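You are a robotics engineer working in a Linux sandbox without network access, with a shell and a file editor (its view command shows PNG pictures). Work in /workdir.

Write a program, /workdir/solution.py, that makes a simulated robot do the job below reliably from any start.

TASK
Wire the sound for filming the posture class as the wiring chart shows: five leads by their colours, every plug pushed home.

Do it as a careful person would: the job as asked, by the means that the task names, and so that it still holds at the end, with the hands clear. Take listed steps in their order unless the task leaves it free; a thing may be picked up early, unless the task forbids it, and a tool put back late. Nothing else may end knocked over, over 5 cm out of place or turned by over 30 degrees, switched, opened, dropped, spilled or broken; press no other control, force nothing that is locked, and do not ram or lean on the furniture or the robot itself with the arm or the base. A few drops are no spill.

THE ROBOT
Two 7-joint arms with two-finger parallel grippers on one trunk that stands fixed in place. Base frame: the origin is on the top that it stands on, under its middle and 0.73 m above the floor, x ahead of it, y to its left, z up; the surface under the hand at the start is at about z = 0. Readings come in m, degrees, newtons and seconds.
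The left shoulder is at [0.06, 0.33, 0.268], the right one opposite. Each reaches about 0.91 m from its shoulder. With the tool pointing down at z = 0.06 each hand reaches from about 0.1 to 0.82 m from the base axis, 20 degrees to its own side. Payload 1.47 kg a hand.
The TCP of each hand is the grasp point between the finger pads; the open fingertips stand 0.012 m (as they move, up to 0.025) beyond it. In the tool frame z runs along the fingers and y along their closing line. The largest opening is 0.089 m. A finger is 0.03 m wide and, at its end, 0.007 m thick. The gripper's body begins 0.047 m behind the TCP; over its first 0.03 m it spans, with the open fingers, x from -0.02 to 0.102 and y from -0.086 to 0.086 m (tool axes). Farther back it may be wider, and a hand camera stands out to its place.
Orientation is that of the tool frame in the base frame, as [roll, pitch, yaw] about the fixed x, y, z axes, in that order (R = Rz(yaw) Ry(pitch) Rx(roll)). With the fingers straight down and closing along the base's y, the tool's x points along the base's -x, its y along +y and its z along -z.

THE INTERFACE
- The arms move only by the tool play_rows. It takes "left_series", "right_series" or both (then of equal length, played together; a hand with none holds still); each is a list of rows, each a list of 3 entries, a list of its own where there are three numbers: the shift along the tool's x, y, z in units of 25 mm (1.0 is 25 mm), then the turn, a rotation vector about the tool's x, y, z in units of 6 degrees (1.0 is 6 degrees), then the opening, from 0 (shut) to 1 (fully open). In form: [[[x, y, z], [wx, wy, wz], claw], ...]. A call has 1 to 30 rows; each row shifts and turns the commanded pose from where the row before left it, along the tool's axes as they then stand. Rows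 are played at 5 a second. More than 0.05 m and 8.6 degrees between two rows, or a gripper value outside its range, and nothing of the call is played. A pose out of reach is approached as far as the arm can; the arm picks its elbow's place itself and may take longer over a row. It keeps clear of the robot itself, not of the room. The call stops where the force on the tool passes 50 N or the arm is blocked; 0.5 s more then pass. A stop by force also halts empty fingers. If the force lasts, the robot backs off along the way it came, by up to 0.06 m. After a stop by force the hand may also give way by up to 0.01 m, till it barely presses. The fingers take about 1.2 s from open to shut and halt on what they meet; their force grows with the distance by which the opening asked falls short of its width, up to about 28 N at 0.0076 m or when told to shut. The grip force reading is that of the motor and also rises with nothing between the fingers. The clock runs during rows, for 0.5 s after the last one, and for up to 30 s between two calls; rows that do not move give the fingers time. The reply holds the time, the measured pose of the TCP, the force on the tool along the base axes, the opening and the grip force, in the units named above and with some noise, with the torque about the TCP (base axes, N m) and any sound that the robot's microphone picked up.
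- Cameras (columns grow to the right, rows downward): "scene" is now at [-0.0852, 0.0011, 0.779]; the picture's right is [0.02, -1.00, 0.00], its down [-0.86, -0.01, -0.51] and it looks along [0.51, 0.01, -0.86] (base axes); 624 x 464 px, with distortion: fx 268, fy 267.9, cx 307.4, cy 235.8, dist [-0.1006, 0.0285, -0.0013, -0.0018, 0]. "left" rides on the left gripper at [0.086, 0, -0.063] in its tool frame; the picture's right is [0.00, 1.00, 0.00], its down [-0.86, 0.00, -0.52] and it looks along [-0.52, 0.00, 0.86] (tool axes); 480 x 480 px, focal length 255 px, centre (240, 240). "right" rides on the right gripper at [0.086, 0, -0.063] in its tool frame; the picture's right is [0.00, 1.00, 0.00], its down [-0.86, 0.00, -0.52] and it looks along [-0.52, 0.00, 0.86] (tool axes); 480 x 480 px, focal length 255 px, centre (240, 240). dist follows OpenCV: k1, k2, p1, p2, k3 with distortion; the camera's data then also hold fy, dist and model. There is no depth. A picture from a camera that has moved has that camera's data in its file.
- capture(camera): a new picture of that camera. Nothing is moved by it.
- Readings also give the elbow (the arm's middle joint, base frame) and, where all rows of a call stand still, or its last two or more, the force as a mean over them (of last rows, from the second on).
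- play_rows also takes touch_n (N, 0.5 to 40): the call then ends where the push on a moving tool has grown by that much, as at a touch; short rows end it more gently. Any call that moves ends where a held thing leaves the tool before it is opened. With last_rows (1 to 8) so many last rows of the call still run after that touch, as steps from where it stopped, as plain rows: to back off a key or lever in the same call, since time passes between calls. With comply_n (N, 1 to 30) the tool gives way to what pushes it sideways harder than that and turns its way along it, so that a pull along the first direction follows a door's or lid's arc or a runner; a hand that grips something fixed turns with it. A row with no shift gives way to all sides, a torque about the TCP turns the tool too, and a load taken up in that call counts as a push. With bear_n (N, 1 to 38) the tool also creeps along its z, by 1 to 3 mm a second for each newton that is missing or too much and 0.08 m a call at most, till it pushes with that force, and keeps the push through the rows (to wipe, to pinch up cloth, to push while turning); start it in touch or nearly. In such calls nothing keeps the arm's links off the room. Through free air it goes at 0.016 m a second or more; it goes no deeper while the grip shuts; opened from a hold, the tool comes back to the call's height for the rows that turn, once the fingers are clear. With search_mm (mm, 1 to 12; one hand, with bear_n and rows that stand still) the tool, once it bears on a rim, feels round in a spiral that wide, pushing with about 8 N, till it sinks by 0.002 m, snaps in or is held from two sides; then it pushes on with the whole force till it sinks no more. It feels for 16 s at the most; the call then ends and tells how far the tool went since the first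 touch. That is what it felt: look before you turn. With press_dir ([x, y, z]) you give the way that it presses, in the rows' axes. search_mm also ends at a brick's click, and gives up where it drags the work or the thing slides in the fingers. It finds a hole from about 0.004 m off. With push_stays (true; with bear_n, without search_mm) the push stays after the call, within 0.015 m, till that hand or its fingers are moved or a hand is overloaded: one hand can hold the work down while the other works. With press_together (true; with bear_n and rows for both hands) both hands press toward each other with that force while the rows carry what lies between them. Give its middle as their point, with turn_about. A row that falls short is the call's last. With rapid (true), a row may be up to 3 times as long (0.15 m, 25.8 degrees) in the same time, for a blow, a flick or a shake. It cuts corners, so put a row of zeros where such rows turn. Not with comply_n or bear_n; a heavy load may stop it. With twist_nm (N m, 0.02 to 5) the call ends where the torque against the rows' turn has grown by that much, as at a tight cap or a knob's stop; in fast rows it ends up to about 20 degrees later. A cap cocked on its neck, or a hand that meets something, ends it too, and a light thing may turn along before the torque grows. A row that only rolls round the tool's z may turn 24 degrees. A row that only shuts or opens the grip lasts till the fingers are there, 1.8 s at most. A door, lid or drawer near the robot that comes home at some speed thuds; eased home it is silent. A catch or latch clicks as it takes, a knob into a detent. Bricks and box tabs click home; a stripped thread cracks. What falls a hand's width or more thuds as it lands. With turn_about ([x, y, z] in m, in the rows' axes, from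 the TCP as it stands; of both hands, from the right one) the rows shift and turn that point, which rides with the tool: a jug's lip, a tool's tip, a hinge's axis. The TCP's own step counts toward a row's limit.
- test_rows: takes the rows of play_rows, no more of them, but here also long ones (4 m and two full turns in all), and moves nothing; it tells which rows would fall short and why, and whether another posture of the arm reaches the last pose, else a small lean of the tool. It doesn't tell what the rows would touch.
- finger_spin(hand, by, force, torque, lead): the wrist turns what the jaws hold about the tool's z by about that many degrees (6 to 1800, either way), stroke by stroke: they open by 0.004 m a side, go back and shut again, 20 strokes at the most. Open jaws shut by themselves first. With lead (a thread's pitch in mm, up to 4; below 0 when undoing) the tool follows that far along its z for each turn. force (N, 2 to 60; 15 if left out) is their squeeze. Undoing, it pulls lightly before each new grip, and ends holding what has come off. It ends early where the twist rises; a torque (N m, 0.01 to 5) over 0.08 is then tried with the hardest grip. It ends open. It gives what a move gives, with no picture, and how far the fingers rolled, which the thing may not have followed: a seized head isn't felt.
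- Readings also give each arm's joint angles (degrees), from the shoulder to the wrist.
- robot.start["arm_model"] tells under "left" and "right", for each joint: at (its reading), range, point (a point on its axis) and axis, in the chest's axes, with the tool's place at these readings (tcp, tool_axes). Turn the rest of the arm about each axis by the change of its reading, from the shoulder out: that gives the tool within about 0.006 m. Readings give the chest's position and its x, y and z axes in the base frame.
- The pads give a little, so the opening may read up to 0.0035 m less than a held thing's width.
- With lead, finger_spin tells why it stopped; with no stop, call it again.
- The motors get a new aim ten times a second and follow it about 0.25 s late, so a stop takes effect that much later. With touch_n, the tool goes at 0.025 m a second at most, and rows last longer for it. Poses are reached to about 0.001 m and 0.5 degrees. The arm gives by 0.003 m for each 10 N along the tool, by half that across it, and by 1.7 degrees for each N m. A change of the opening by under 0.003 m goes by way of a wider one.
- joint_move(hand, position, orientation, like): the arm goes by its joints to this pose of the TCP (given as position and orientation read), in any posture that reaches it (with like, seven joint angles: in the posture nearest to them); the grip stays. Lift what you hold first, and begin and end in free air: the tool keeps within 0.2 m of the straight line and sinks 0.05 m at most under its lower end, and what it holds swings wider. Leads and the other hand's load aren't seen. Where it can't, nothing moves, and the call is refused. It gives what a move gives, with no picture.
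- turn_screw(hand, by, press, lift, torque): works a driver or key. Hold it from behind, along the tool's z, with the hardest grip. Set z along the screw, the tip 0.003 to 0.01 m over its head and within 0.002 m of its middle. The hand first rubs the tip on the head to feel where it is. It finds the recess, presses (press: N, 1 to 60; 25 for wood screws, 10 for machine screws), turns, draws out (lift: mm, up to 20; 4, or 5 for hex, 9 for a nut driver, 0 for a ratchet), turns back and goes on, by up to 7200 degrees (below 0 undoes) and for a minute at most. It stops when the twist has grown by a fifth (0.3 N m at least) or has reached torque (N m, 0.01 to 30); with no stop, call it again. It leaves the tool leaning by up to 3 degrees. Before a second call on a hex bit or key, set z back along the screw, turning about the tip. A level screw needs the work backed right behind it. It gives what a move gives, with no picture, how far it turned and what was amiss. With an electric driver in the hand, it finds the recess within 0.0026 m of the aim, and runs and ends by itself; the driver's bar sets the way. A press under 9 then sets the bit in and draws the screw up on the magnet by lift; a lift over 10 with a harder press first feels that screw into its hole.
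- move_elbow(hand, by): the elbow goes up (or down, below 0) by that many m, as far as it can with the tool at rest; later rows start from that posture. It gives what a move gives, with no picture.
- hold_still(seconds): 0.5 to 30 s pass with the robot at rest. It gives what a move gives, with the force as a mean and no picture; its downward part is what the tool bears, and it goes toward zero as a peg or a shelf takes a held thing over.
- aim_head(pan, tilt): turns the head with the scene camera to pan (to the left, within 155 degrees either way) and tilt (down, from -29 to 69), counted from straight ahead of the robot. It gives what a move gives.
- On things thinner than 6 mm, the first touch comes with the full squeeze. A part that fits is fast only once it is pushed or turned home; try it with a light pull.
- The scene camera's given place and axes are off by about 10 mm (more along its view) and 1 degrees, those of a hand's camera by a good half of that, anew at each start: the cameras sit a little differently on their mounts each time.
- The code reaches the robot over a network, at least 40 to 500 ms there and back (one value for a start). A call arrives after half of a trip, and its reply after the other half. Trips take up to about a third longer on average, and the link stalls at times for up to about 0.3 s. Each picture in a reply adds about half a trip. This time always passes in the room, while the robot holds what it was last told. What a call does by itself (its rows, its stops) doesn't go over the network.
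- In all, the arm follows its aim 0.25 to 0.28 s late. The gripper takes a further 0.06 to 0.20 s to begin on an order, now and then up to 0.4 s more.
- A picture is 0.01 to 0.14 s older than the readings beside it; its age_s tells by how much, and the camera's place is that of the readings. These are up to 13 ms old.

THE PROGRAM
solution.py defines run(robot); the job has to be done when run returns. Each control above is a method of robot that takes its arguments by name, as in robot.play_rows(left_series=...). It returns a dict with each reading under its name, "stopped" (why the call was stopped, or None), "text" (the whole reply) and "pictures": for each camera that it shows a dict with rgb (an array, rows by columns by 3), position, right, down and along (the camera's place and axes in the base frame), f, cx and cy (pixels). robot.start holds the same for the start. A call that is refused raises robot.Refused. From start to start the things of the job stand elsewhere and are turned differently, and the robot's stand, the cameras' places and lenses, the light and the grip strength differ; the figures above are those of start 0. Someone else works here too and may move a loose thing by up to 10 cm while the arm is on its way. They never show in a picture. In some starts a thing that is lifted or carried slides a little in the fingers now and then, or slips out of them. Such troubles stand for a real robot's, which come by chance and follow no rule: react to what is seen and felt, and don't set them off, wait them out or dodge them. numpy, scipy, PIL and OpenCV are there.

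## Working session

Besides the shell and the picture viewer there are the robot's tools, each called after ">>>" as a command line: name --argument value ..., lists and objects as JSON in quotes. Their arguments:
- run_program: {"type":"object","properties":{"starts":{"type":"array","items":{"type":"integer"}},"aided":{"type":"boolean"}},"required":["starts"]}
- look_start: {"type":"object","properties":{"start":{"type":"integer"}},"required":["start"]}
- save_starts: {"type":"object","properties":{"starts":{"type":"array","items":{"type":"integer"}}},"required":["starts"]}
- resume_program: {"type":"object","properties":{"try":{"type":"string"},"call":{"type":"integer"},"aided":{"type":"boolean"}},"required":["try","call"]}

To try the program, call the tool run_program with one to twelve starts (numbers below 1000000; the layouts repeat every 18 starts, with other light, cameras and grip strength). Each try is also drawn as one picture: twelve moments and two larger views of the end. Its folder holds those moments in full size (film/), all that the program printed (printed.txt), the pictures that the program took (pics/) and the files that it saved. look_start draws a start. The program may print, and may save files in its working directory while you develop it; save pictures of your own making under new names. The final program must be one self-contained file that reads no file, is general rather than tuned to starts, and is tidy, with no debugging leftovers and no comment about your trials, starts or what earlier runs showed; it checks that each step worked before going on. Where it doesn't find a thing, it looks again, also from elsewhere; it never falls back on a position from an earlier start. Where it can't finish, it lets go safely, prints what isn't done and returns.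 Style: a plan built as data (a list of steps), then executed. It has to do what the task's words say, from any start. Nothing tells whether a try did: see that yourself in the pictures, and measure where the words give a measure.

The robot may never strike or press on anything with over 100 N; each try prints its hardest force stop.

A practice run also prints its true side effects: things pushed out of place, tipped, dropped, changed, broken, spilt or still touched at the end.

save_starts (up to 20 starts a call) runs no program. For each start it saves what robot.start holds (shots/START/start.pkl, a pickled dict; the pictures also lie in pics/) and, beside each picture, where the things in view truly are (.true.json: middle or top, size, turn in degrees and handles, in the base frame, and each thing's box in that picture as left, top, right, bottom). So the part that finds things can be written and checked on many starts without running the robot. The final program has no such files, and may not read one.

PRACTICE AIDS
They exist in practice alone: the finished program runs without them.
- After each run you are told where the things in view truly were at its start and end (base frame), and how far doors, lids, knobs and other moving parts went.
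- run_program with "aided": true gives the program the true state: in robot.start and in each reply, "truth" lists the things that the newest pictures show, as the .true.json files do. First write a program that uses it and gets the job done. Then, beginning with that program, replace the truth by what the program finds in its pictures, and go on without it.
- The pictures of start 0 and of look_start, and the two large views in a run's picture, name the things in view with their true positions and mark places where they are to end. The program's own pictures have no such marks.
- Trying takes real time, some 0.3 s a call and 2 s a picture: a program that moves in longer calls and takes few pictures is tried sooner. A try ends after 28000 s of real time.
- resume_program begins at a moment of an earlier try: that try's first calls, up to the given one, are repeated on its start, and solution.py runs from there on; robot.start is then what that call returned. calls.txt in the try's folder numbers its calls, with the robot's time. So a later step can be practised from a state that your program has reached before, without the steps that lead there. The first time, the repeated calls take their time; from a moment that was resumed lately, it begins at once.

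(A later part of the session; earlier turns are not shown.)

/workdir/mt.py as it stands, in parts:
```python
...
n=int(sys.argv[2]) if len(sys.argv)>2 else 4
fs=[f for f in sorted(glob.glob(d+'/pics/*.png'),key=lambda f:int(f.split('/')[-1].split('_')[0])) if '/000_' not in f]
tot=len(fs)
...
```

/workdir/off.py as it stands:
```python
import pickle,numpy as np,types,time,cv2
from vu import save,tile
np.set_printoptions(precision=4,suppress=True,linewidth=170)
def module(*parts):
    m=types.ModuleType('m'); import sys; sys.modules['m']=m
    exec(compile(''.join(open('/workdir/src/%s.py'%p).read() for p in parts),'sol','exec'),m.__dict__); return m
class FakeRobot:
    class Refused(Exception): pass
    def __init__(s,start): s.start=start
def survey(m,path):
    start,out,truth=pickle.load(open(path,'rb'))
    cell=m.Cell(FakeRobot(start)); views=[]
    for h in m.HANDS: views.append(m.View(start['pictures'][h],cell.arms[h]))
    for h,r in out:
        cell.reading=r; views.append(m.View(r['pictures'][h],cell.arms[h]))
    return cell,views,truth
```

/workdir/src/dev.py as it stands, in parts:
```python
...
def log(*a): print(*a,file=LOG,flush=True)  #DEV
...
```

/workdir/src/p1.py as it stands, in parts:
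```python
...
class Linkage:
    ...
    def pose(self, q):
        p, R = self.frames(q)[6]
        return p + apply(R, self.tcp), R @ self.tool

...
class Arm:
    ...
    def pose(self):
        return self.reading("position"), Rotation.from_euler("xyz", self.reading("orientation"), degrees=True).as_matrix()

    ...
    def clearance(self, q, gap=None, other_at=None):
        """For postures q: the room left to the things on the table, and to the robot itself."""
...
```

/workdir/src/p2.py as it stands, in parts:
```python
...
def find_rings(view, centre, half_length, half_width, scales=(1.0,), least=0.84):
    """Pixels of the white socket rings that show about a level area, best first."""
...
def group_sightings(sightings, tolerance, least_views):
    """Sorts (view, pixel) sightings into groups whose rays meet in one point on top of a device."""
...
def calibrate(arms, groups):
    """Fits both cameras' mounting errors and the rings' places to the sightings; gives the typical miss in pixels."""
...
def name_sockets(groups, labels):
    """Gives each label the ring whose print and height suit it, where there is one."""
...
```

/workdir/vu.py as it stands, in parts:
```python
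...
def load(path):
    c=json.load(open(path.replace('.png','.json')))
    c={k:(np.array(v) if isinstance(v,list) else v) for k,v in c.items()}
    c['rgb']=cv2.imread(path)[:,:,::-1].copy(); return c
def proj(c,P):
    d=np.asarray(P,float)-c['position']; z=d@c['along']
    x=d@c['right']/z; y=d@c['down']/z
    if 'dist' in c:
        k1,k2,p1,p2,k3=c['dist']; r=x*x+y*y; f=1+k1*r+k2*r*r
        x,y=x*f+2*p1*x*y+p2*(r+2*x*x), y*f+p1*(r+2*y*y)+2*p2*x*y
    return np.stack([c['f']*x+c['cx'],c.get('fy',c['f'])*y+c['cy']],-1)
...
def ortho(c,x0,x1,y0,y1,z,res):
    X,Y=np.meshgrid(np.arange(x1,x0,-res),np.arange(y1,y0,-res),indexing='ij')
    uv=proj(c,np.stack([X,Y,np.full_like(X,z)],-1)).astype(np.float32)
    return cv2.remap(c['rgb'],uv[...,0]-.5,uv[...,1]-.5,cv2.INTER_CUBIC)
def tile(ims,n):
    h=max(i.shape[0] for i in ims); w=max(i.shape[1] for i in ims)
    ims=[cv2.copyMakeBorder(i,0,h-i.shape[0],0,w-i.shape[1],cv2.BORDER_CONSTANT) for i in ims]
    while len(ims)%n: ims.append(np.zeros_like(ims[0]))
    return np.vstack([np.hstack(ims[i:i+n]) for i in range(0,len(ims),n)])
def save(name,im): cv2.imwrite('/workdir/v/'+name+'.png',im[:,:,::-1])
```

View /workdir/v/a.png

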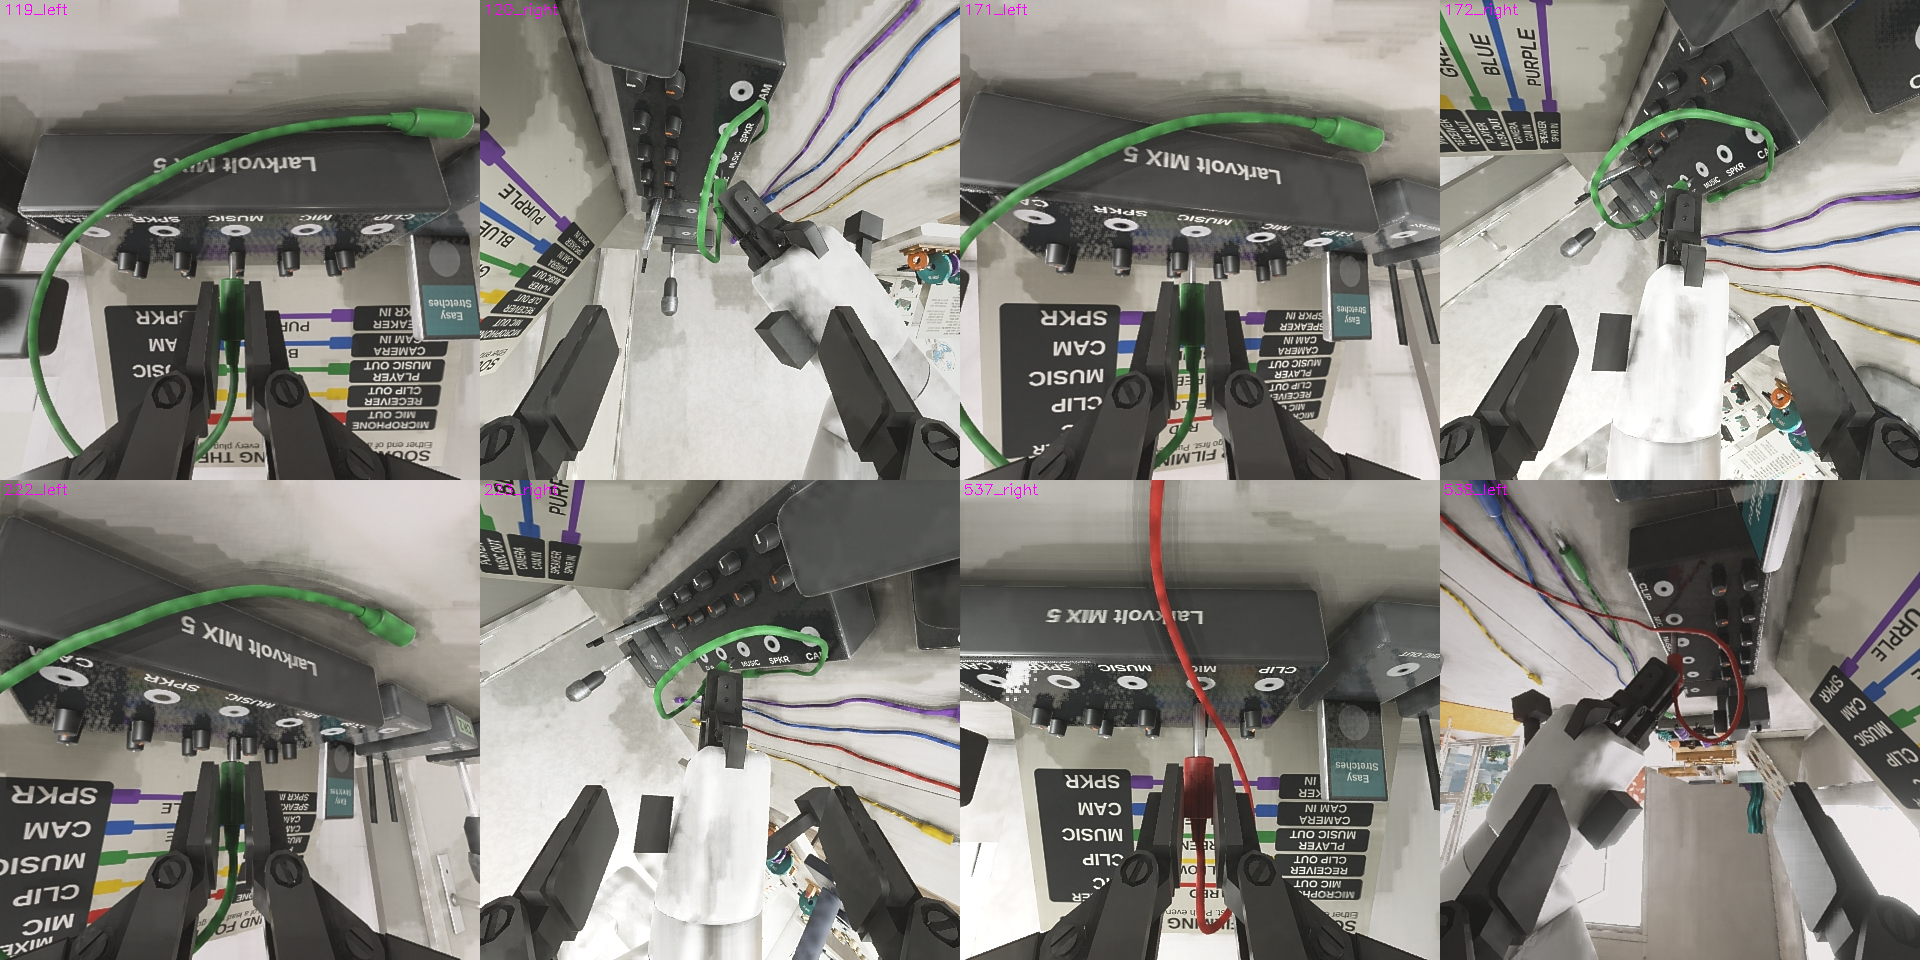

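```bash
cd /workdir
cat > hv.py <<'E'
import glob,json,numpy as np,cv2,sys
from vu import *
# hover pictures: camera looking about level
out=[]
for d in sorted(glob.glob('runs/011_*')):
    fs=sorted(glob.glob(d+'/pics/*.png'),key=lambda f:int(f.split('/')[-1].split('_')[0]))
    for f in fs:
        if 'scene' in f: continue
        c=json.load(open(f.replace('.png','.json')))
        if abs(c['along'][2]+0.32)<0.08 and abs(c['right'][2])<0.1 and c['position'][2]<0.16 and c['along'][0]>0.5: out.append(f)
print(len(out)); open('hover.txt','w').write('\n'.join(out))
ims=[]
for f in out[::max(1,len(out)//24)][:24]:
    im=cv2.imread(f)[:,:,::-1][185:385,200:280]
    im=(255*(im/255.)**0.7).astype(np.uint8)
    im=cv2.resize(im,None,fx=2.0,fy=2.0,interpolation=cv2.INTER_CUBIC).copy(); cv2.putText(im,f.split('start')[1].replace('/pics','')[:-4],(3,14),0,0.45,(255,0,255),1); ims.append(im)
save('a',tile(ims,12))
E
python3 hv.py; grep -h "refused" runs/011_*/log.txt | cut -c1-330 | head -12;  grep -c "refused" runs/011_*/log.txt
```

```text
92
refused joint_move it found no way there; nothing moved [ 71.  53.   7.  64. -13.  55. -52.] [array([ -62.,  -20.,   -3.,  125.,   -1.,   76., -123.]), array([ 73.,  49.,   4.,  58., -10.,  65., -55.])] right
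refused joint_move it found no way there; nothing moved [ 50.  22.  20. 107.  26.  44. -82.] [array([-66., -20.,   0., 125.,   0.,  76.,  70.]), array([ 36.,  13.,  33., 114.,  -3.,  54., -79.])] right
refused joint_move it found no way there; nothing moved [  58.   31.   20.  101.   65.   25. -100.] [array([-66., -20.,   0., 125.,   0.,  76.,  70.]), array([ 36.,  18.,  34., 111.,   5.,  49., -77.])] right
refused joint_move it found no way there; nothing moved [ 47.  29.  28. 105.  40.  35. -96.] [array([-66., -20.,   0., 125.,   0.,  76.,  70.]), array([ 36.,  18.,  34., 111.,   5.,  49., -77.])] right
refused joint_move it found no way there; nothing moved [ -6.  -5.  76. 137. -53.  43. -70.] [array([ -61.,  -20.,   -3.,  125.,   -1.,   76., -150.]), array([-44.,  42., 114., 142., -54.,  63., -99.])] right
refused joint_move it found no way there; nothing moved [ -34.   15.   88.  133.    3.   94. -157.] [array([-64., -20.,  -1., 125.,  -0.,  76., 113.]), array([  17.,  -15.,   36.,  139.,   18.,   73., -162.])] right
refused joint_move it found no way there; nothing moved [ 81.  22. -14. 106.  41.  43. -82.] [array([ -62.,  -20.,   -3.,  125.,   -1.,   76., -142.]), array([  79.,   17.,   -2.,  118.,  101.,   16., -114.])] right
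refused joint_move it found no way there; nothing moved [ 74.  29.  -6.  89.   9.  62. -82.] [array([ -62.,  -20.,   -3.,  125.,   -1.,   76., -142.]), array([ 79.,  21., -12., 106.,  40.,  43., -82.])] right
refused joint_move it found no way there; nothing moved [ 75.  27.  -3.  93. -19.  59. -88.] [array([ -62.,  -20.,   -3.,  125.,   -1.,   76., -142.]), array([ 79.,  24., -13., 101.,  32.,  49., -81.])] right
refused joint_move it found no way there; nothing moved [ 72.  32.  -5.  83.   8.  64. -82.] [array([-63., -20.,  -2., 125.,  -1.,  76., -67.]), array([ 72.,  29.,   2.,  90., -21.,  60., -87.])] right
refused joint_move it found no way there; nothing moved [ 80.  26. -16.  99.  42.  47. -82.] [array([-63., -20.,  -2., 125.,  -1.,  76., -67.]), array([ 70.,  30.,   3.,  87., -15.,  62., -85.])] right
refused joint_move it found no way there; nothing moved [ 88.  28. -16. 100.  43.  45. -96.] [array([-63., -20.,  -2., 125.,  -1.,  76., -67.]), array([ 70.,  30.,   3.,  87., -15.,  62., -85.])] right
runs/011_start0/log.txt:20
runs/011_start1/log.txt:9
runs/011_start13/log.txt:62
runs/011_start16/log.txt:68
runs/011_start5/log.txt:37
runs/011_start6/log.txt:20
```

View /workdir/v/a.png

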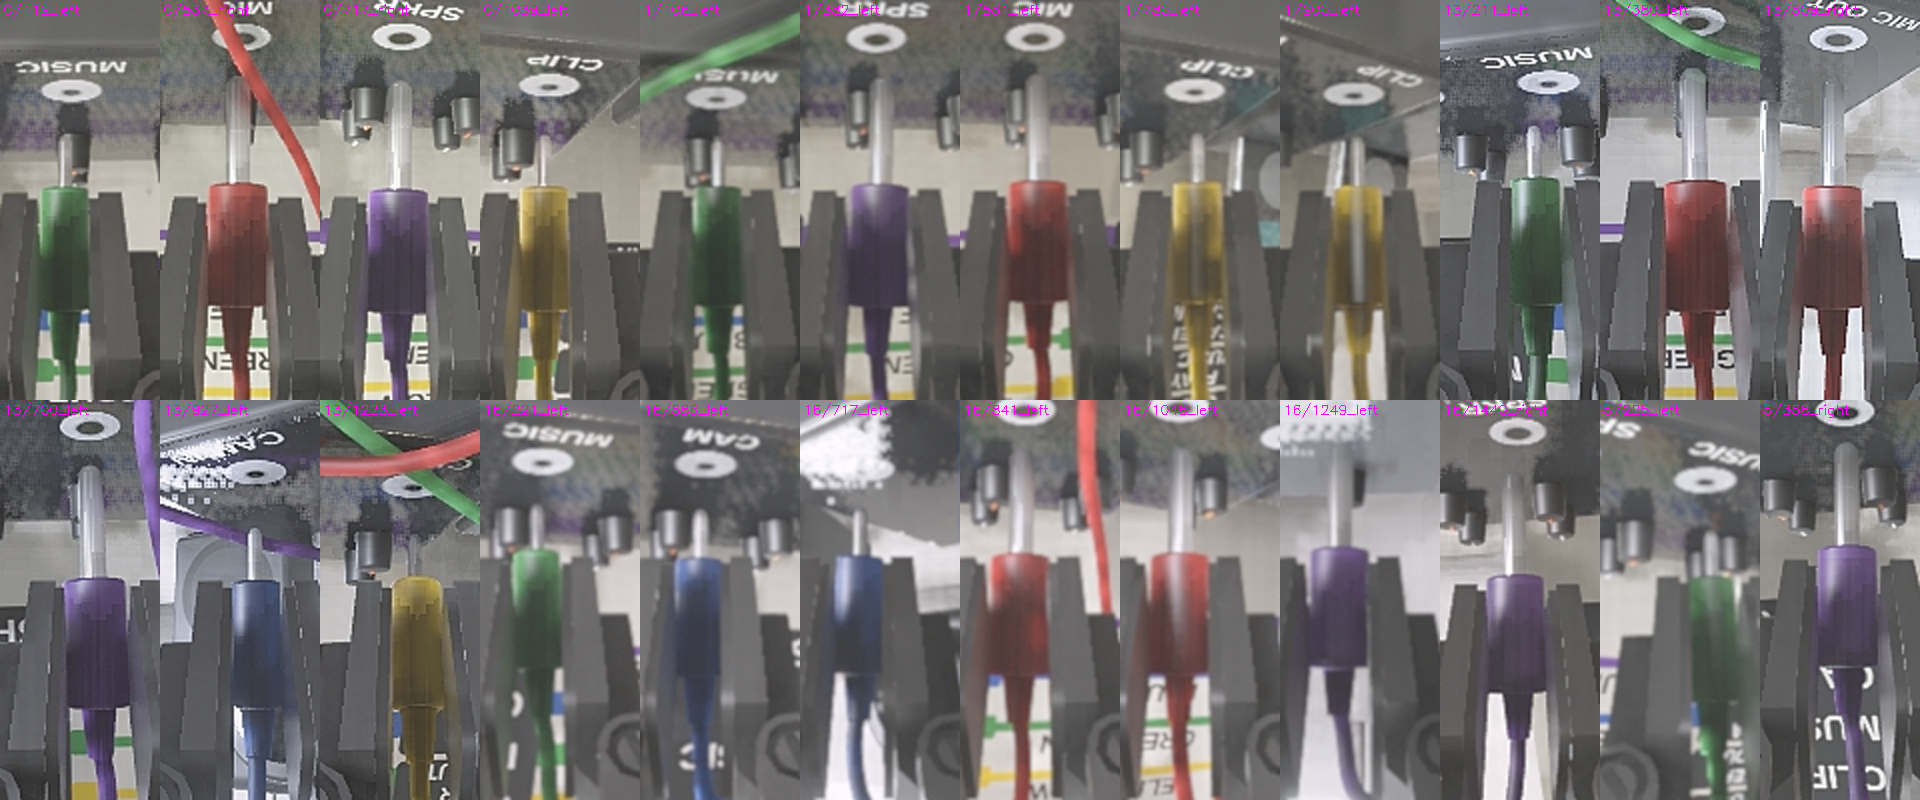

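```bash
cd /workdir && cat > t11.py <<'E'
from off import *
import re,glob
m=module('p1','p2','p3','p4','dev')
for s in (0,1,5,6,13,16):
    cell,views,truth=survey(m,f'runs/008_start{s}/survey.pkl')
    names={'microphone':'MIC OUT'}
    sg=[(v,p) for v in views[2:] for p in m.find_rings(v,np.array([.45,0,.045]),.2,.58,scales=(.93,1.1))]
    for t in (.014,.004): m.calibrate(list(cell.arms.values()),m.group_sightings(sg,t,2))
    cell.sockets=m.name_sockets(m.group_sightings(sg,.002,2),list(m.PANELS))
    pickle.dump(({k:(v.place,v.turn) for k,v in cell.sockets.items()}),open(f'v/sock{s}.pkl','wb'))
    seen=set()
    for l in open(f'runs/011_start{s}/log.txt'):
        if not l.startswith('refused'): continue
        n=[float(x) for x in re.findall(r'-?\d+\.',l)]; h=l.split()[-1]
        if len(n)!=21: print(l[:200]); continue
        q,ql,qr=np.array(n).reshape(3,7)
        key=tuple((np.r_[q,ql,qr]/25).round())
        if key in seen: continue
        seen.add(key)
        cell.reading={**cell.reading,'left_joint angles':ql,'right_joint angles':qr,'left_finger_gap':.015,'right_finger_gap':.015}
        a=cell.arms[h]; q0=a.joints; Q=q0+(q-q0)*np.linspace(0,1,12)[:,None]; th,ro=a.clearance(Q); p,R=a.linkage.pose(Q)
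        print(s,h[0],q0.astype(int).tolist(),q.astype(int).tolist(),(p[[0,-1]]*100).round().astype(int).tolist(),'th',(th[[0,-1]]*1e3).round(),round(th.min()*1e3),'ro',(ro[[0,-1]]*1e3).round(),round(ro.min()*1e3))
E
python3 t11.py 2>&1 | tr -d ' ' | cut -c1-200 | head -70
```

```text
0r[73,49,4,58,-10,65,-55][71,53,7,64,-13,55,-52][[26,36,16],[26,36,9]]th[115.80.]80ro[44.40.]40
0r[36,13,33,114,-3,54,-79][50,22,20,107,26,44,-82][[25,15,17],[21,24,16]]th[170.146.]146ro[64.37.]30
0r[36,18,34,111,5,49,-77][58,31,20,101,65,25,-100][[23,19,16],[18,35,16]]th[166.137.]137ro[37.31.]18
0r[36,18,34,111,5,49,-77][47,29,28,105,40,35,-96][[23,19,16],[18,29,15]]th[166.143.]143ro[37.15.]14
0r[-44,42,114,142,-54,63,-99][-6,-5,76,137,-53,43,-70][[26,1,17],[31,6,16]]th[150.115.]96ro[99.80.]47
0r[17,-15,36,139,18,73,-162][-34,15,88,133,3,94,-157][[21,-6,16],[16,-12,17]]th[194.173.]155ro[97.95.]82
0r[79,17,-2,118,101,16,-114][81,22,-14,106,41,43,-82][[20,27,16],[23,26,16]]th[170.135.]135ro[45.56.]44
0r[79,21,-12,106,40,43,-82][74,29,-6,89,9,62,-82][[23,26,17],[26,24,16]]th[136.122.]122ro[57.39.]35
0r[79,24,-13,101,32,49,-81][75,27,-3,93,-19,59,-88][[24,25,16],[30,22,17]]th[127.115.]115ro[55.42.]27
0r[72,29,2,90,-21,60,-87][72,32,-5,83,8,64,-82][[29,24,16],[28,26,17]]th[116.104.]104ro[31.56.]31
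0r[70,30,3,87,-15,62,-85][80,26,-16,99,42,47,-82][[29,24,17],[25,27,17]]th[113.108.]108ro[34.70.]28
0r[70,30,3,87,-15,62,-85][88,28,-16,100,43,45,-96][[29,24,17],[17,29,14]]th[113.167.]113ro[34.-20.]-22
0r[70,30,3,87,-15,62,-85][76,31,-3,98,50,42,-106][[29,24,17],[17,31,13]]th[113.150.]113ro[34.-12.]-20
0r[57,26,17,95,-20,58,-100][57,32,11,86,16,62,-94][[28,22,17],[25,26,17]]th[130.111.]111ro[47.52.]36
0r[55,29,18,90,-13,61,-97][56,27,15,98,27,50,-103][[28,23,17],[20,27,16]]th[119.140.]119ro[42.10.]9
0r[69,63,0,31,0,86,-114][65,44,12,65,-9,72,-136][[31,33,16],[26,30,16]]th[69.110.]69ro[73.39.]39
0r[70,47,5,59,-4,75,47][71,31,5,86,-3,64,50][[26,31,16],[22,26,16]]th[66.97.]66ro[66.35.]35
0r[70,38,5,75,-4,68,49][74,18,5,104,-2,58,53][[24,28,16],[17,21,17]]th[74.158.]74ro[55.11.]11
1l[122,-3,-57,132,-32,47,-86][91,28,-18,97,-32,70,-61][[31,-6,17],[32,-16,16]]th[112.107.]107ro[115.11.]11
1r[-5,-16,-5,146,51,69,-7][-22,-6,-5,144,29,73,-11][[40,-23,21],[34,-36,13]]th[69.49.]49ro[38.22.]22
1r[-16,-18,1,150,30,68,-6][-65,-20,0,125,0,76,-7][[35,-30,15],[22,-67,30]]th[64.219.]36ro[37.12.]12
1r[-16,-18,1,150,30,68,-6][-40,-14,-11,125,20,82,-13][[35,-30,15],[34,-55,27]]th[64.82.]24ro[37.23.]23
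1r[-28,-24,7,133,33,61,-16][-65,-20,0,125,0,76,-7][[47,-39,31],[22,-67,30]]th[63.219.]39ro[37.12.]12
1r[-31,-36,5,133,31,69,-3][-65,-20,0,125,0,76,-7][[43,-39,37],[22,-67,30]]th[106.219.]82ro[46.12.]12
1r[-14,-13,1,153,43,66,-17][-65,-20,0,125,0,76,-7][[35,-26,13],[22,-67,30]]th[46.219.]31ro[32.12.]12
1l[-4,63,79,117,-115,32,61][39,13,36,119,-90,62,11][[29,-26,16],[39,-16,25]]th[114.118.]58ro[108.67.]67
1l[6,56,82,105,-54,55,-14][11,71,79,107,-108,31,44][[23,-24,17],[20,-33,17]]th[159.90.]90ro[55.16.]16
5l[76,14,-6,111,-10,57,-78][97,22,-34,106,39,52,-85][[26,-14,16],[24,-23,17]]th[137.161.]137ro[63.48.]39
5l[70,17,-3,108,14,51,-76][86,21,-17,109,56,40,-91][[25,-20,16],[20,-27,17]]th[157.171.]157ro[46.38.]34
5l[70,17,-3,108,14,51,-76][79,25,-8,108,63,38,-100][[25,-20,16],[18,-29,14]]th[157.144.]144ro[46.27.]24
5l[46,54,21,58,23,100,-125][52,43,18,77,30,90,-127][[23,-22,16],[15,-22,16]]th[93.160.]93ro[89.27.]27
5l[52,22,16,100,13,68,-120][51,47,20,70,27,94,-127][[22,-18,16],[16,-23,17]]th[164.155.]155ro[73.28.]28
5l[97,-2,-32,133,-31,47,-85][93,27,-20,99,-32,70,-61][[31,-5,16],[32,-15,17]]th[111.100.]100ro[109.11.]11
5r[-18,-6,-9,144,30,72,-11][-65,-20,0,125,0,76,-7][[35,-36,13],[22,-67,30]]th[40.219.]40ro[24.12.]12
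5r[-18,-17,4,149,30,68,-6][-65,-20,0,125,0,76,-7][[35,-30,15],[22,-67,30]]th[63.219.]31ro[35.12.]12
5r[-18,-17,4,149,30,68,-6][-42,-14,-10,125,20,82,-14][[35,-30,15],[34,-56,27]]th[63.86.]20ro[35.23.]23
5r[-27,-24,7,133,33,61,-16][-65,-20,0,125,0,76,-7][[47,-38,31],[22,-67,30]]th[67.219.]40ro[38.12.]12
5r[-31,-36,6,133,30,68,-3][-65,-20,0,125,0,76,-7][[43,-39,37],[22,-67,30]]th[104.219.]80ro[45.12.]12
5r[-19,-13,7,153,44,67,-18][-65,-20,0,125,0,76,-7][[34,-25,13],[22,-67,30]]th[43.219.]30ro[31.12.]12
5r[68,43,1,66,-11,70,-94][77,45,-5,71,-42,59,-85][[34,28,17],[38,31,17]]th[118.103.]102ro[79.34.]34
5l[-62,-20,-3,125,-1,76,-142][-50,15,14,121,44,85,-19][[21,67,30],[46,41,17]]th[270.65.]65ro[42.14.]14
5l[-62,-20,-3,125,-1,76,-142][-49,7,13,121,41,83,-16][[21,67,30],[46,43,20]]th[270.82.]82ro[42.21.]21
5l[-62,-20,-3,125,-1,76,-142][-50,18,7,118,46,89,-64][[21,67,30],[45,45,17]]th[270.103.]103ro[42.12.]12
5l[-62,-20,-3,125,-1,76,-142][-58,0,4,114,9,85,-99][[21,67,30],[32,62,24]]th[270.268.]268ro[42.27.]27
5l[-56,-11,8,133,2,75,-109][-50,15,14,121,44,85,-19][[28,57,19],[46,41,17]]th[224.65.]65ro[37.14.]14
5l[-56,-11,8,133,2,75,-109][-52,0,5,115,23,72,-98][[28,57,19],[43,60,25]]th[224.204.]204ro[37.27.]27
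5l[100,-4,-34,132,-16,50,-90][95,22,-21,107,-38,59,-67][[27,-5,17],[31,-16,17]]th[138.97.]97ro[114.13.]13
5r[-18,-5,4,106,21,97,42][-65,-20,0,125,0,76,41][[45,-33,33],[22,-67,30]]th[55.219.]42ro[46.31.]31
5r[-18,-5,4,106,21,97,42][-59,-9,4,114,-1,96,46][[45,-33,33],[25,-61,29]]th[55.184.]39ro[46.38.]38
5r[-18,-5,4,106,21,97,42][-52,-22,-14,123,6,63,38][[45,-33,33],[25,-72,35]]th[55.226.]47ro[46.39.]39
5r[-9,-12,12,120,29,80,34][-65,-20,0,125,0,76,41][[44,-20,30],[22,-67,30]]th[75.219.]30ro[54.31.]31
5r[-9,-12,12,120,29,80,34][-54,-6,-8,141,15,87,55][[44,-20,30],[22,-49,15]]th[75.65.]30ro[54.40.]40
5r[-36,-22,24,113,21,84,40][-65,-20,0,125,0,76,41][[46,-32,38],[22,-67,30]]th[146.219.]69ro[50.31.]31
5l[67,23,4,99,-14,57,-97][77,18,-2,113,-56,41,-79][[29,-20,16],[30,-22,17]]th[121.107.]98ro[54.21.]21
5r[-50,-4,22,142,48,76,38][-65,-20,0,125,0,76,38][[40,-33,16],[22,-67,30]]th[40.219.]40ro[43.27.]27
5r[-63,-9,3,124,18,85,32][-65,-20,0,125,0,76,38][[29,-59,24],[22,-67,30]]th[160.219.]160ro[37.27.]27
5r[-57,-7,9,124,15,81,26][-65,-20,0,125,0,76,38][[34,-56,23],[22,-67,30]]th[99.219.]99ro[40.27.]27
5r[-61,-7,5,137,1,81,43][-65,-20,0,125,0,76,38][[21,-55,15],[22,-67,30]]th[68.219.]68ro[39.27.]27
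5r[-59,-8,-1,126,39,80,35][-65,-20,0,125,0,76,38][[37,-58,26],[22,-67,30]]th[105.219.]105ro[39.27.]27
5r[-64,-2,13,126,14,83,35][-65,-20,0,125,0,76,38][[31,-55,19],[22,-67,30]]th[102.219.]102ro[43.27.]27
5r[-41,75,114,142,-48,116,-148][-27,76,109,148,-44,134,-151][[23,-17,17],[20,-24,17]]th[92.79.]79ro[111.79.]79
5l[53,11,16,115,-15,58,-68][69,18,-2,108,25,45,-73][[27,-12,16],[24,-23,17]]th[129.160.]129ro[86.61.]47
5l[48,17,20,110,8,46,-65][60,22,13,107,46,32,-84][[25,-20,17],[20,-30,18]]th[151.163.]151ro[62.45.]44
5l[49,17,20,110,8,46,-65][64,27,8,106,56,35,-93][[24,-20,17],[19,-29,14]]th[159.136.]136ro[52.43.]41
6l[30,25,51,105,-30,68,-46][8,57,82,105,-56,55,-10][[23,-16,16],[21,-25,17]]th[118.143.]110ro[22.41.]5
6l[30,25,52,105,-30,67,-46][20,49,66,106,-71,51,0][[22,-17,16],[24,-26,10]]th[126.93.]92ro[13.31.]10
6l[87,9,-16,117,-9,56,-76][79,19,-14,107,30,47,-76][[25,-12,17],[25,-23,17]]th[114.122.]114ro[74.69.]37
6l[79,18,-2,116,103,13,-114][88,22,-23,107,45,46,-85][[22,-27,17],[23,-25,16]]th[131.126.]126ro[53.60.]53
6l[79,20,-12,109,42,41,-82][80,26,-11,94,11,61,-88][[23,-25,16],[24,-23,16]]th[127.131.]127ro[61.12.]12
6l[79,20,-12,109,42,41,-82][78,19,-3,105,-20,53,-94][[23,-25,16],[26,-20,17]]th[127.114.]114ro[61.33.]4
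```

```bash
cd /workdir && grep -B4 "stopped on its way\|met something\|left the tool" runs/011_start6/log.txt | cut -c1-260 | head -50; cat runs/011_start6/printed.txt | tail -5; python3 -c "
import pickle,numpy as np
s=pickle.load(open('shots/0/start.pkl','rb'))
for h in ('left','right'):
  m=s['arm_model'][h]
  for k in ('range','point','axis'): print(h,k,np.round(m[k],3).tolist())
"
```

```text
close 0.93 0.006
      true-est [ 1.6 -0.2  0.5] tilt 90 est 90.0
move [ 0.272 -0.217  0.007] -96 right Grasp(back=0.022, skew=0, lean=50, roll=0) 45 15.3
shut 0.0147 [ 0.1 -0.1 -0.1]
SETBACK the right arm was stopped on its way: stopped (right hand): the held thing left the tool; the commanded pose is now the measured one
--
close 0.92 0.007
      true-est [ 1.4 -0.3  0.5] tilt 90 est 90.0
move [ 0.265 -0.358  0.007] -97 right Grasp(back=0.022, skew=0, lean=50, roll=0) 45 13.8
shut 0.0147 [-1.1  0.5 -0.1]
SETBACK the right arm was stopped on its way: stopped (right hand): the held thing left the tool; the commanded pose is now the measured one
--
move [0.226 0.123 0.008] 100 left Grasp(back=0.033, skew=0, lean=50, roll=0) None 11.0
close 0.96 0.008
      true-est [ 0.1 -1.4  1.5] tilt 94 est 90.0
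move [0.227 0.12  0.007] 101 left Grasp(back=0.033, skew=0, lean=50, roll=0) None 9.5
SETBACK the hand met something over the purple plug
== purple SPKR t 378.1
move [0.229 0.12  0.008] 100 left Grasp(back=0.022, skew=0, lean=50, roll=0) 0 12.1
SETBACK the left arm was stopped on its way: stopped (left hand): the force on the tool passed its limit at 52 N (the readings are from after the stop); the commanded pose is now the measured one
--
move [0.226 0.112 0.007] 95 left Grasp(back=0.022, skew=0, lean=50, roll=0) 0 10.3
close 0.96 0.007
      true-est [-0.3 -1.2  1.5] tilt 94 est 90.0
move [0.226 0.113 0.007] 96 left Grasp(back=0.022, skew=0, lean=50, roll=0) 0 10.6
SETBACK the hand met something over the purple plug
--
move [0.225 0.113 0.007] 96 left Grasp(back=0.022, skew=0, lean=50, roll=0) 0 10.8
close 0.97 0.006
      true-est [-0.2 -1.7  1.5] tilt 94 est 90.0
move [0.226 0.114 0.007] 96 left Grasp(back=0.022, skew=0, lean=50, roll=0) 0 10.3
SETBACK the hand met something over the purple plug
--
== blue CAM t 1353.5
stand (0.38, 0.04, 0.31) the right arm has no clear way
stand (0.33, 0.25, 0.34) the left arm has no clear way
stand (0.38, 0.04, 0.31) the left arm has no clear way
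stand (0.24, -0.3, 0.23) the left arm was stopped on its way: stopped (left hand): the force on the tool passed its limit at 50 N (the readings are from after the stop); the commanded pose is now the measured one
stand (0.44, -0.3, 0.38) the left arm was stopped on its way: stopped (left hand): the force on the tool passed its limit at 50 N (the readings are from after the stop); the commanded pose is now the measured one
--
stand (0.38, 0.04, 0.31) the right arm has no clear way
SETBACK not all of the sockets were found
== yellow CLIP OUT t 1652.2
move [0.106 0.179 0.006] 100 right Grasp(back=0.022, skew=20, lean=50, roll=0) 15 17.7
SETBACK the right arm was stopped on its way: stopped (right hand): the force on the tool passed its limit at 50 N (the readings are from after the stop); the commanded pose is now the measured one
== yellow CLIP OUT t 1678.2
move [0.107 0.179 0.006] 100 right Grasp(back=0.022, skew=20, lean=50, roll=0) 15 17.7
SETBACK the right arm was stopped on its way: stopped (right hand): the force on the tool passed its limit at 50 N (the readings are from after the stop); the commanded pose is now the measured one
== yellow CLIP OUT t 1702.9
move [0.106 0.18  0.006] 100 right Grasp(back=0.022, skew=20, lean=50, roll=0) 15 17.7
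home 0 not: ['CLIP', 'MUSIC OUT', 'MIC', 'MUSIC', 'CAM', 'CLIP OUT', 'SPKR', 'MIC OUT', 'CAM IN', 'SPKR IN']
left range [[-175.0, 175.0], [-116.0, 118.0], [-175.0, 175.0], [-3.0, 181.0], [-175.0, 175.0], [-95.0, 178.0], [-175.0, 175.0]]
left point [[0.06, 0.33, 0.0], [0.06, 0.33, 0.0], [-0.004, 0.448, 0.26], [0.035, 0.42, 0.282], [0.305, 0.199, 0.316], [0.305, 0.199, 0.316], [0.362, 0.149, 0.219]]
left axis [[0.0, 0.0, -1.0], [0.879, 0.477, 0.0], [0.219, -0.403, -0.889], [0.636, 0.75, -0.184], [-0.742, 0.659, 0.123], [0.664, 0.748, 0.0], [-0.0, 0.0, 1.0]]
right range [[-175.0, 175.0], [-116.0, 118.0], [-175.0, 175.0], [-3.0, 181.0], [-175.0, 175.0], [-95.0, 178.0], [-175.0, 175.0]]
right point [[0.06, -0.33, 0.0], [0.06, -0.33, 0.0], [0.043, -0.454, 0.265], [0.088, -0.43, 0.279], [0.37, -0.226, 0.238], [0.37, -0.226, 0.238], [0.428, -0.176, 0.141]]
right axis [[0.0, 0.0, 1.0], [-0.991, 0.134, 0.0], [-0.057, -0.424, 0.904], [-0.522, 0.785, 0.335], [0.721, 0.615, -0.319], [-0.649, 0.76, -0.0], [0.0, -0.0, -1.0]]
```

```bash
cd /workdir && ls runs/011_start6/film; grep -n "==\|SETB" runs/011_start6/log.txt | cut -c1-110 | head -24; python3 -c "
import cv2,glob
from vu import *
fs=sorted(glob.glob('runs/011_start6/film/*.png'))
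ims=[cv2.imread(f)[:,:,::-1] for f in fs]
print([i.shape for i in ims][:3])
save('a',tile([cv2.resize(ims[i],(760,570)) for i in (1,2,3,9)],2))"
```

```text
00_0s.png
01_50s.png
02_95s.png
03_155s.png
04_255s.png
05_392s.png
06_644s.png
07_796s.png
08_986s.png
09_1229s.png
10_1514s.png
11_1801s.png
4:== green MUSIC t 61.2
11:SETBACK the green plug cannot be made out in the fingers
15:== green MUSIC t 139.0
17:SETBACK the right arm has no clear way
18:== green MUSIC t 157.2
20:SETBACK the right arm has no clear way
21:== green MUSIC t 174.8
23:SETBACK the right arm has no clear way
24:== green MUSIC t 193.7
26:SETBACK the right arm has no clear way
27:== green MUSIC t 213.5
29:SETBACK the right arm has no clear way
30:== purple SPKR IN t 233.1
39:SETBACK the right arm was stopped on its way: stopped (right hand): the held thing left the tool; the comma
40:== purple SPKR IN t 289.4
46:SETBACK the right arm was stopped on its way: stopped (right hand): the held thing left the tool; the comma
47:== purple SPKR t 338.9
52:SETBACK the hand met something over the purple plug
53:== purple SPKR t 378.1
55:SETBACK the left arm was stopped on its way: stopped (left hand): the force on the tool passed its limit at
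56:== purple SPKR t 398.9
64:SETBACK the hand met something over the purple plug
65:== purple SPKR t 442.6
73:SETBACK the hand met something over the purple plug
[(400, 640, 3), (400, 640, 3), (400, 640, 3)]
```

View /workdir/v/a.png

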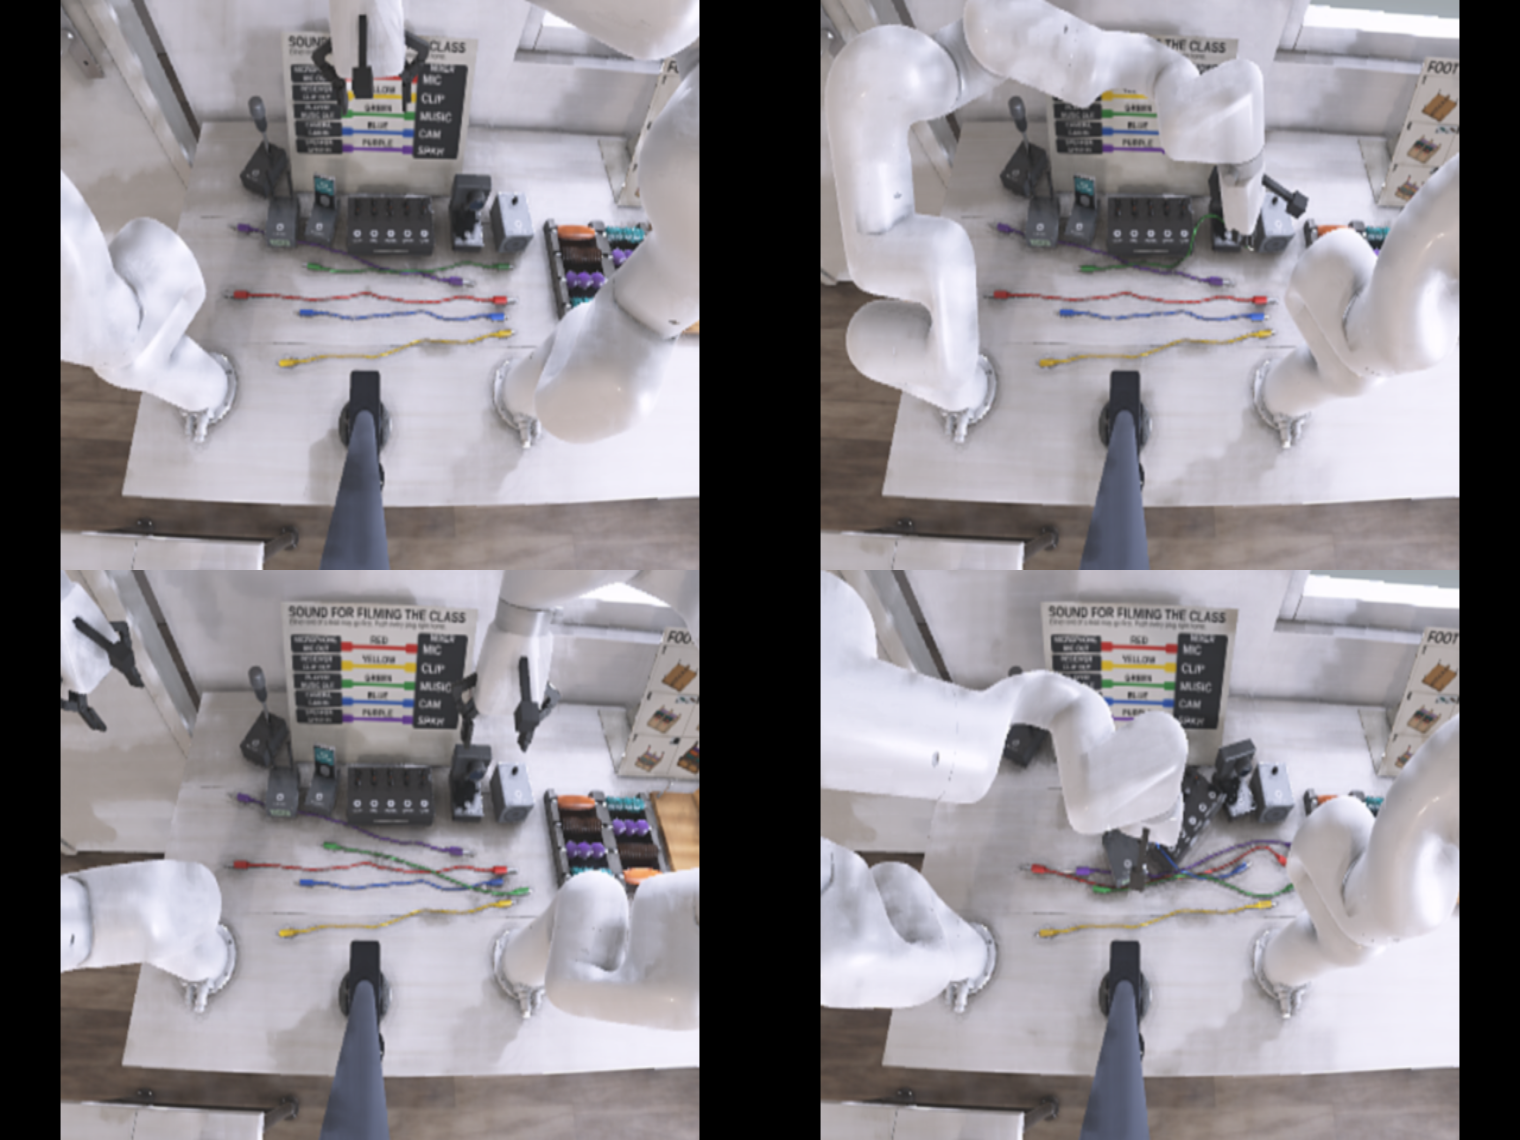

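```bash
cd /workdir && python3 -c "
import cv2,glob
from vu import *
ims=[]
for s in range(18):
    c=load(f'shots/{s}/pics/000_scene.png') if glob.glob(f'shots/{s}/pics/000_scene.png') else load(glob.glob(f'shots/{s}/pics/*scene.png')[0])
    im=ortho(c,0.08,0.62,-0.5,0.5,0.0,0.0016).copy(); cv2.putText(im,str(s),(3,20),0,0.7,(255,0,255),2); ims.append(im)
save('a',tile(ims,3))"; ls runs/011_start6/pics/*.png | xargs -n1 basename | sort -n | sed 's/.png//' | head -36 | tr '\n' ' '
```

```text
000_left 000_right 000_scene 002_left 006_left 015_left 017_left 021_left 024_right 033_right 035_right 039_right 043_right 047_left 049_right 052_left 064_left 081_left 082_right 105_left 110_right 117_right 121_left 128_right 132_left 139_right 142_left 149_right 153_left 160_right 163_left 171_right 176_right 191_right 194_left 201_right 
```

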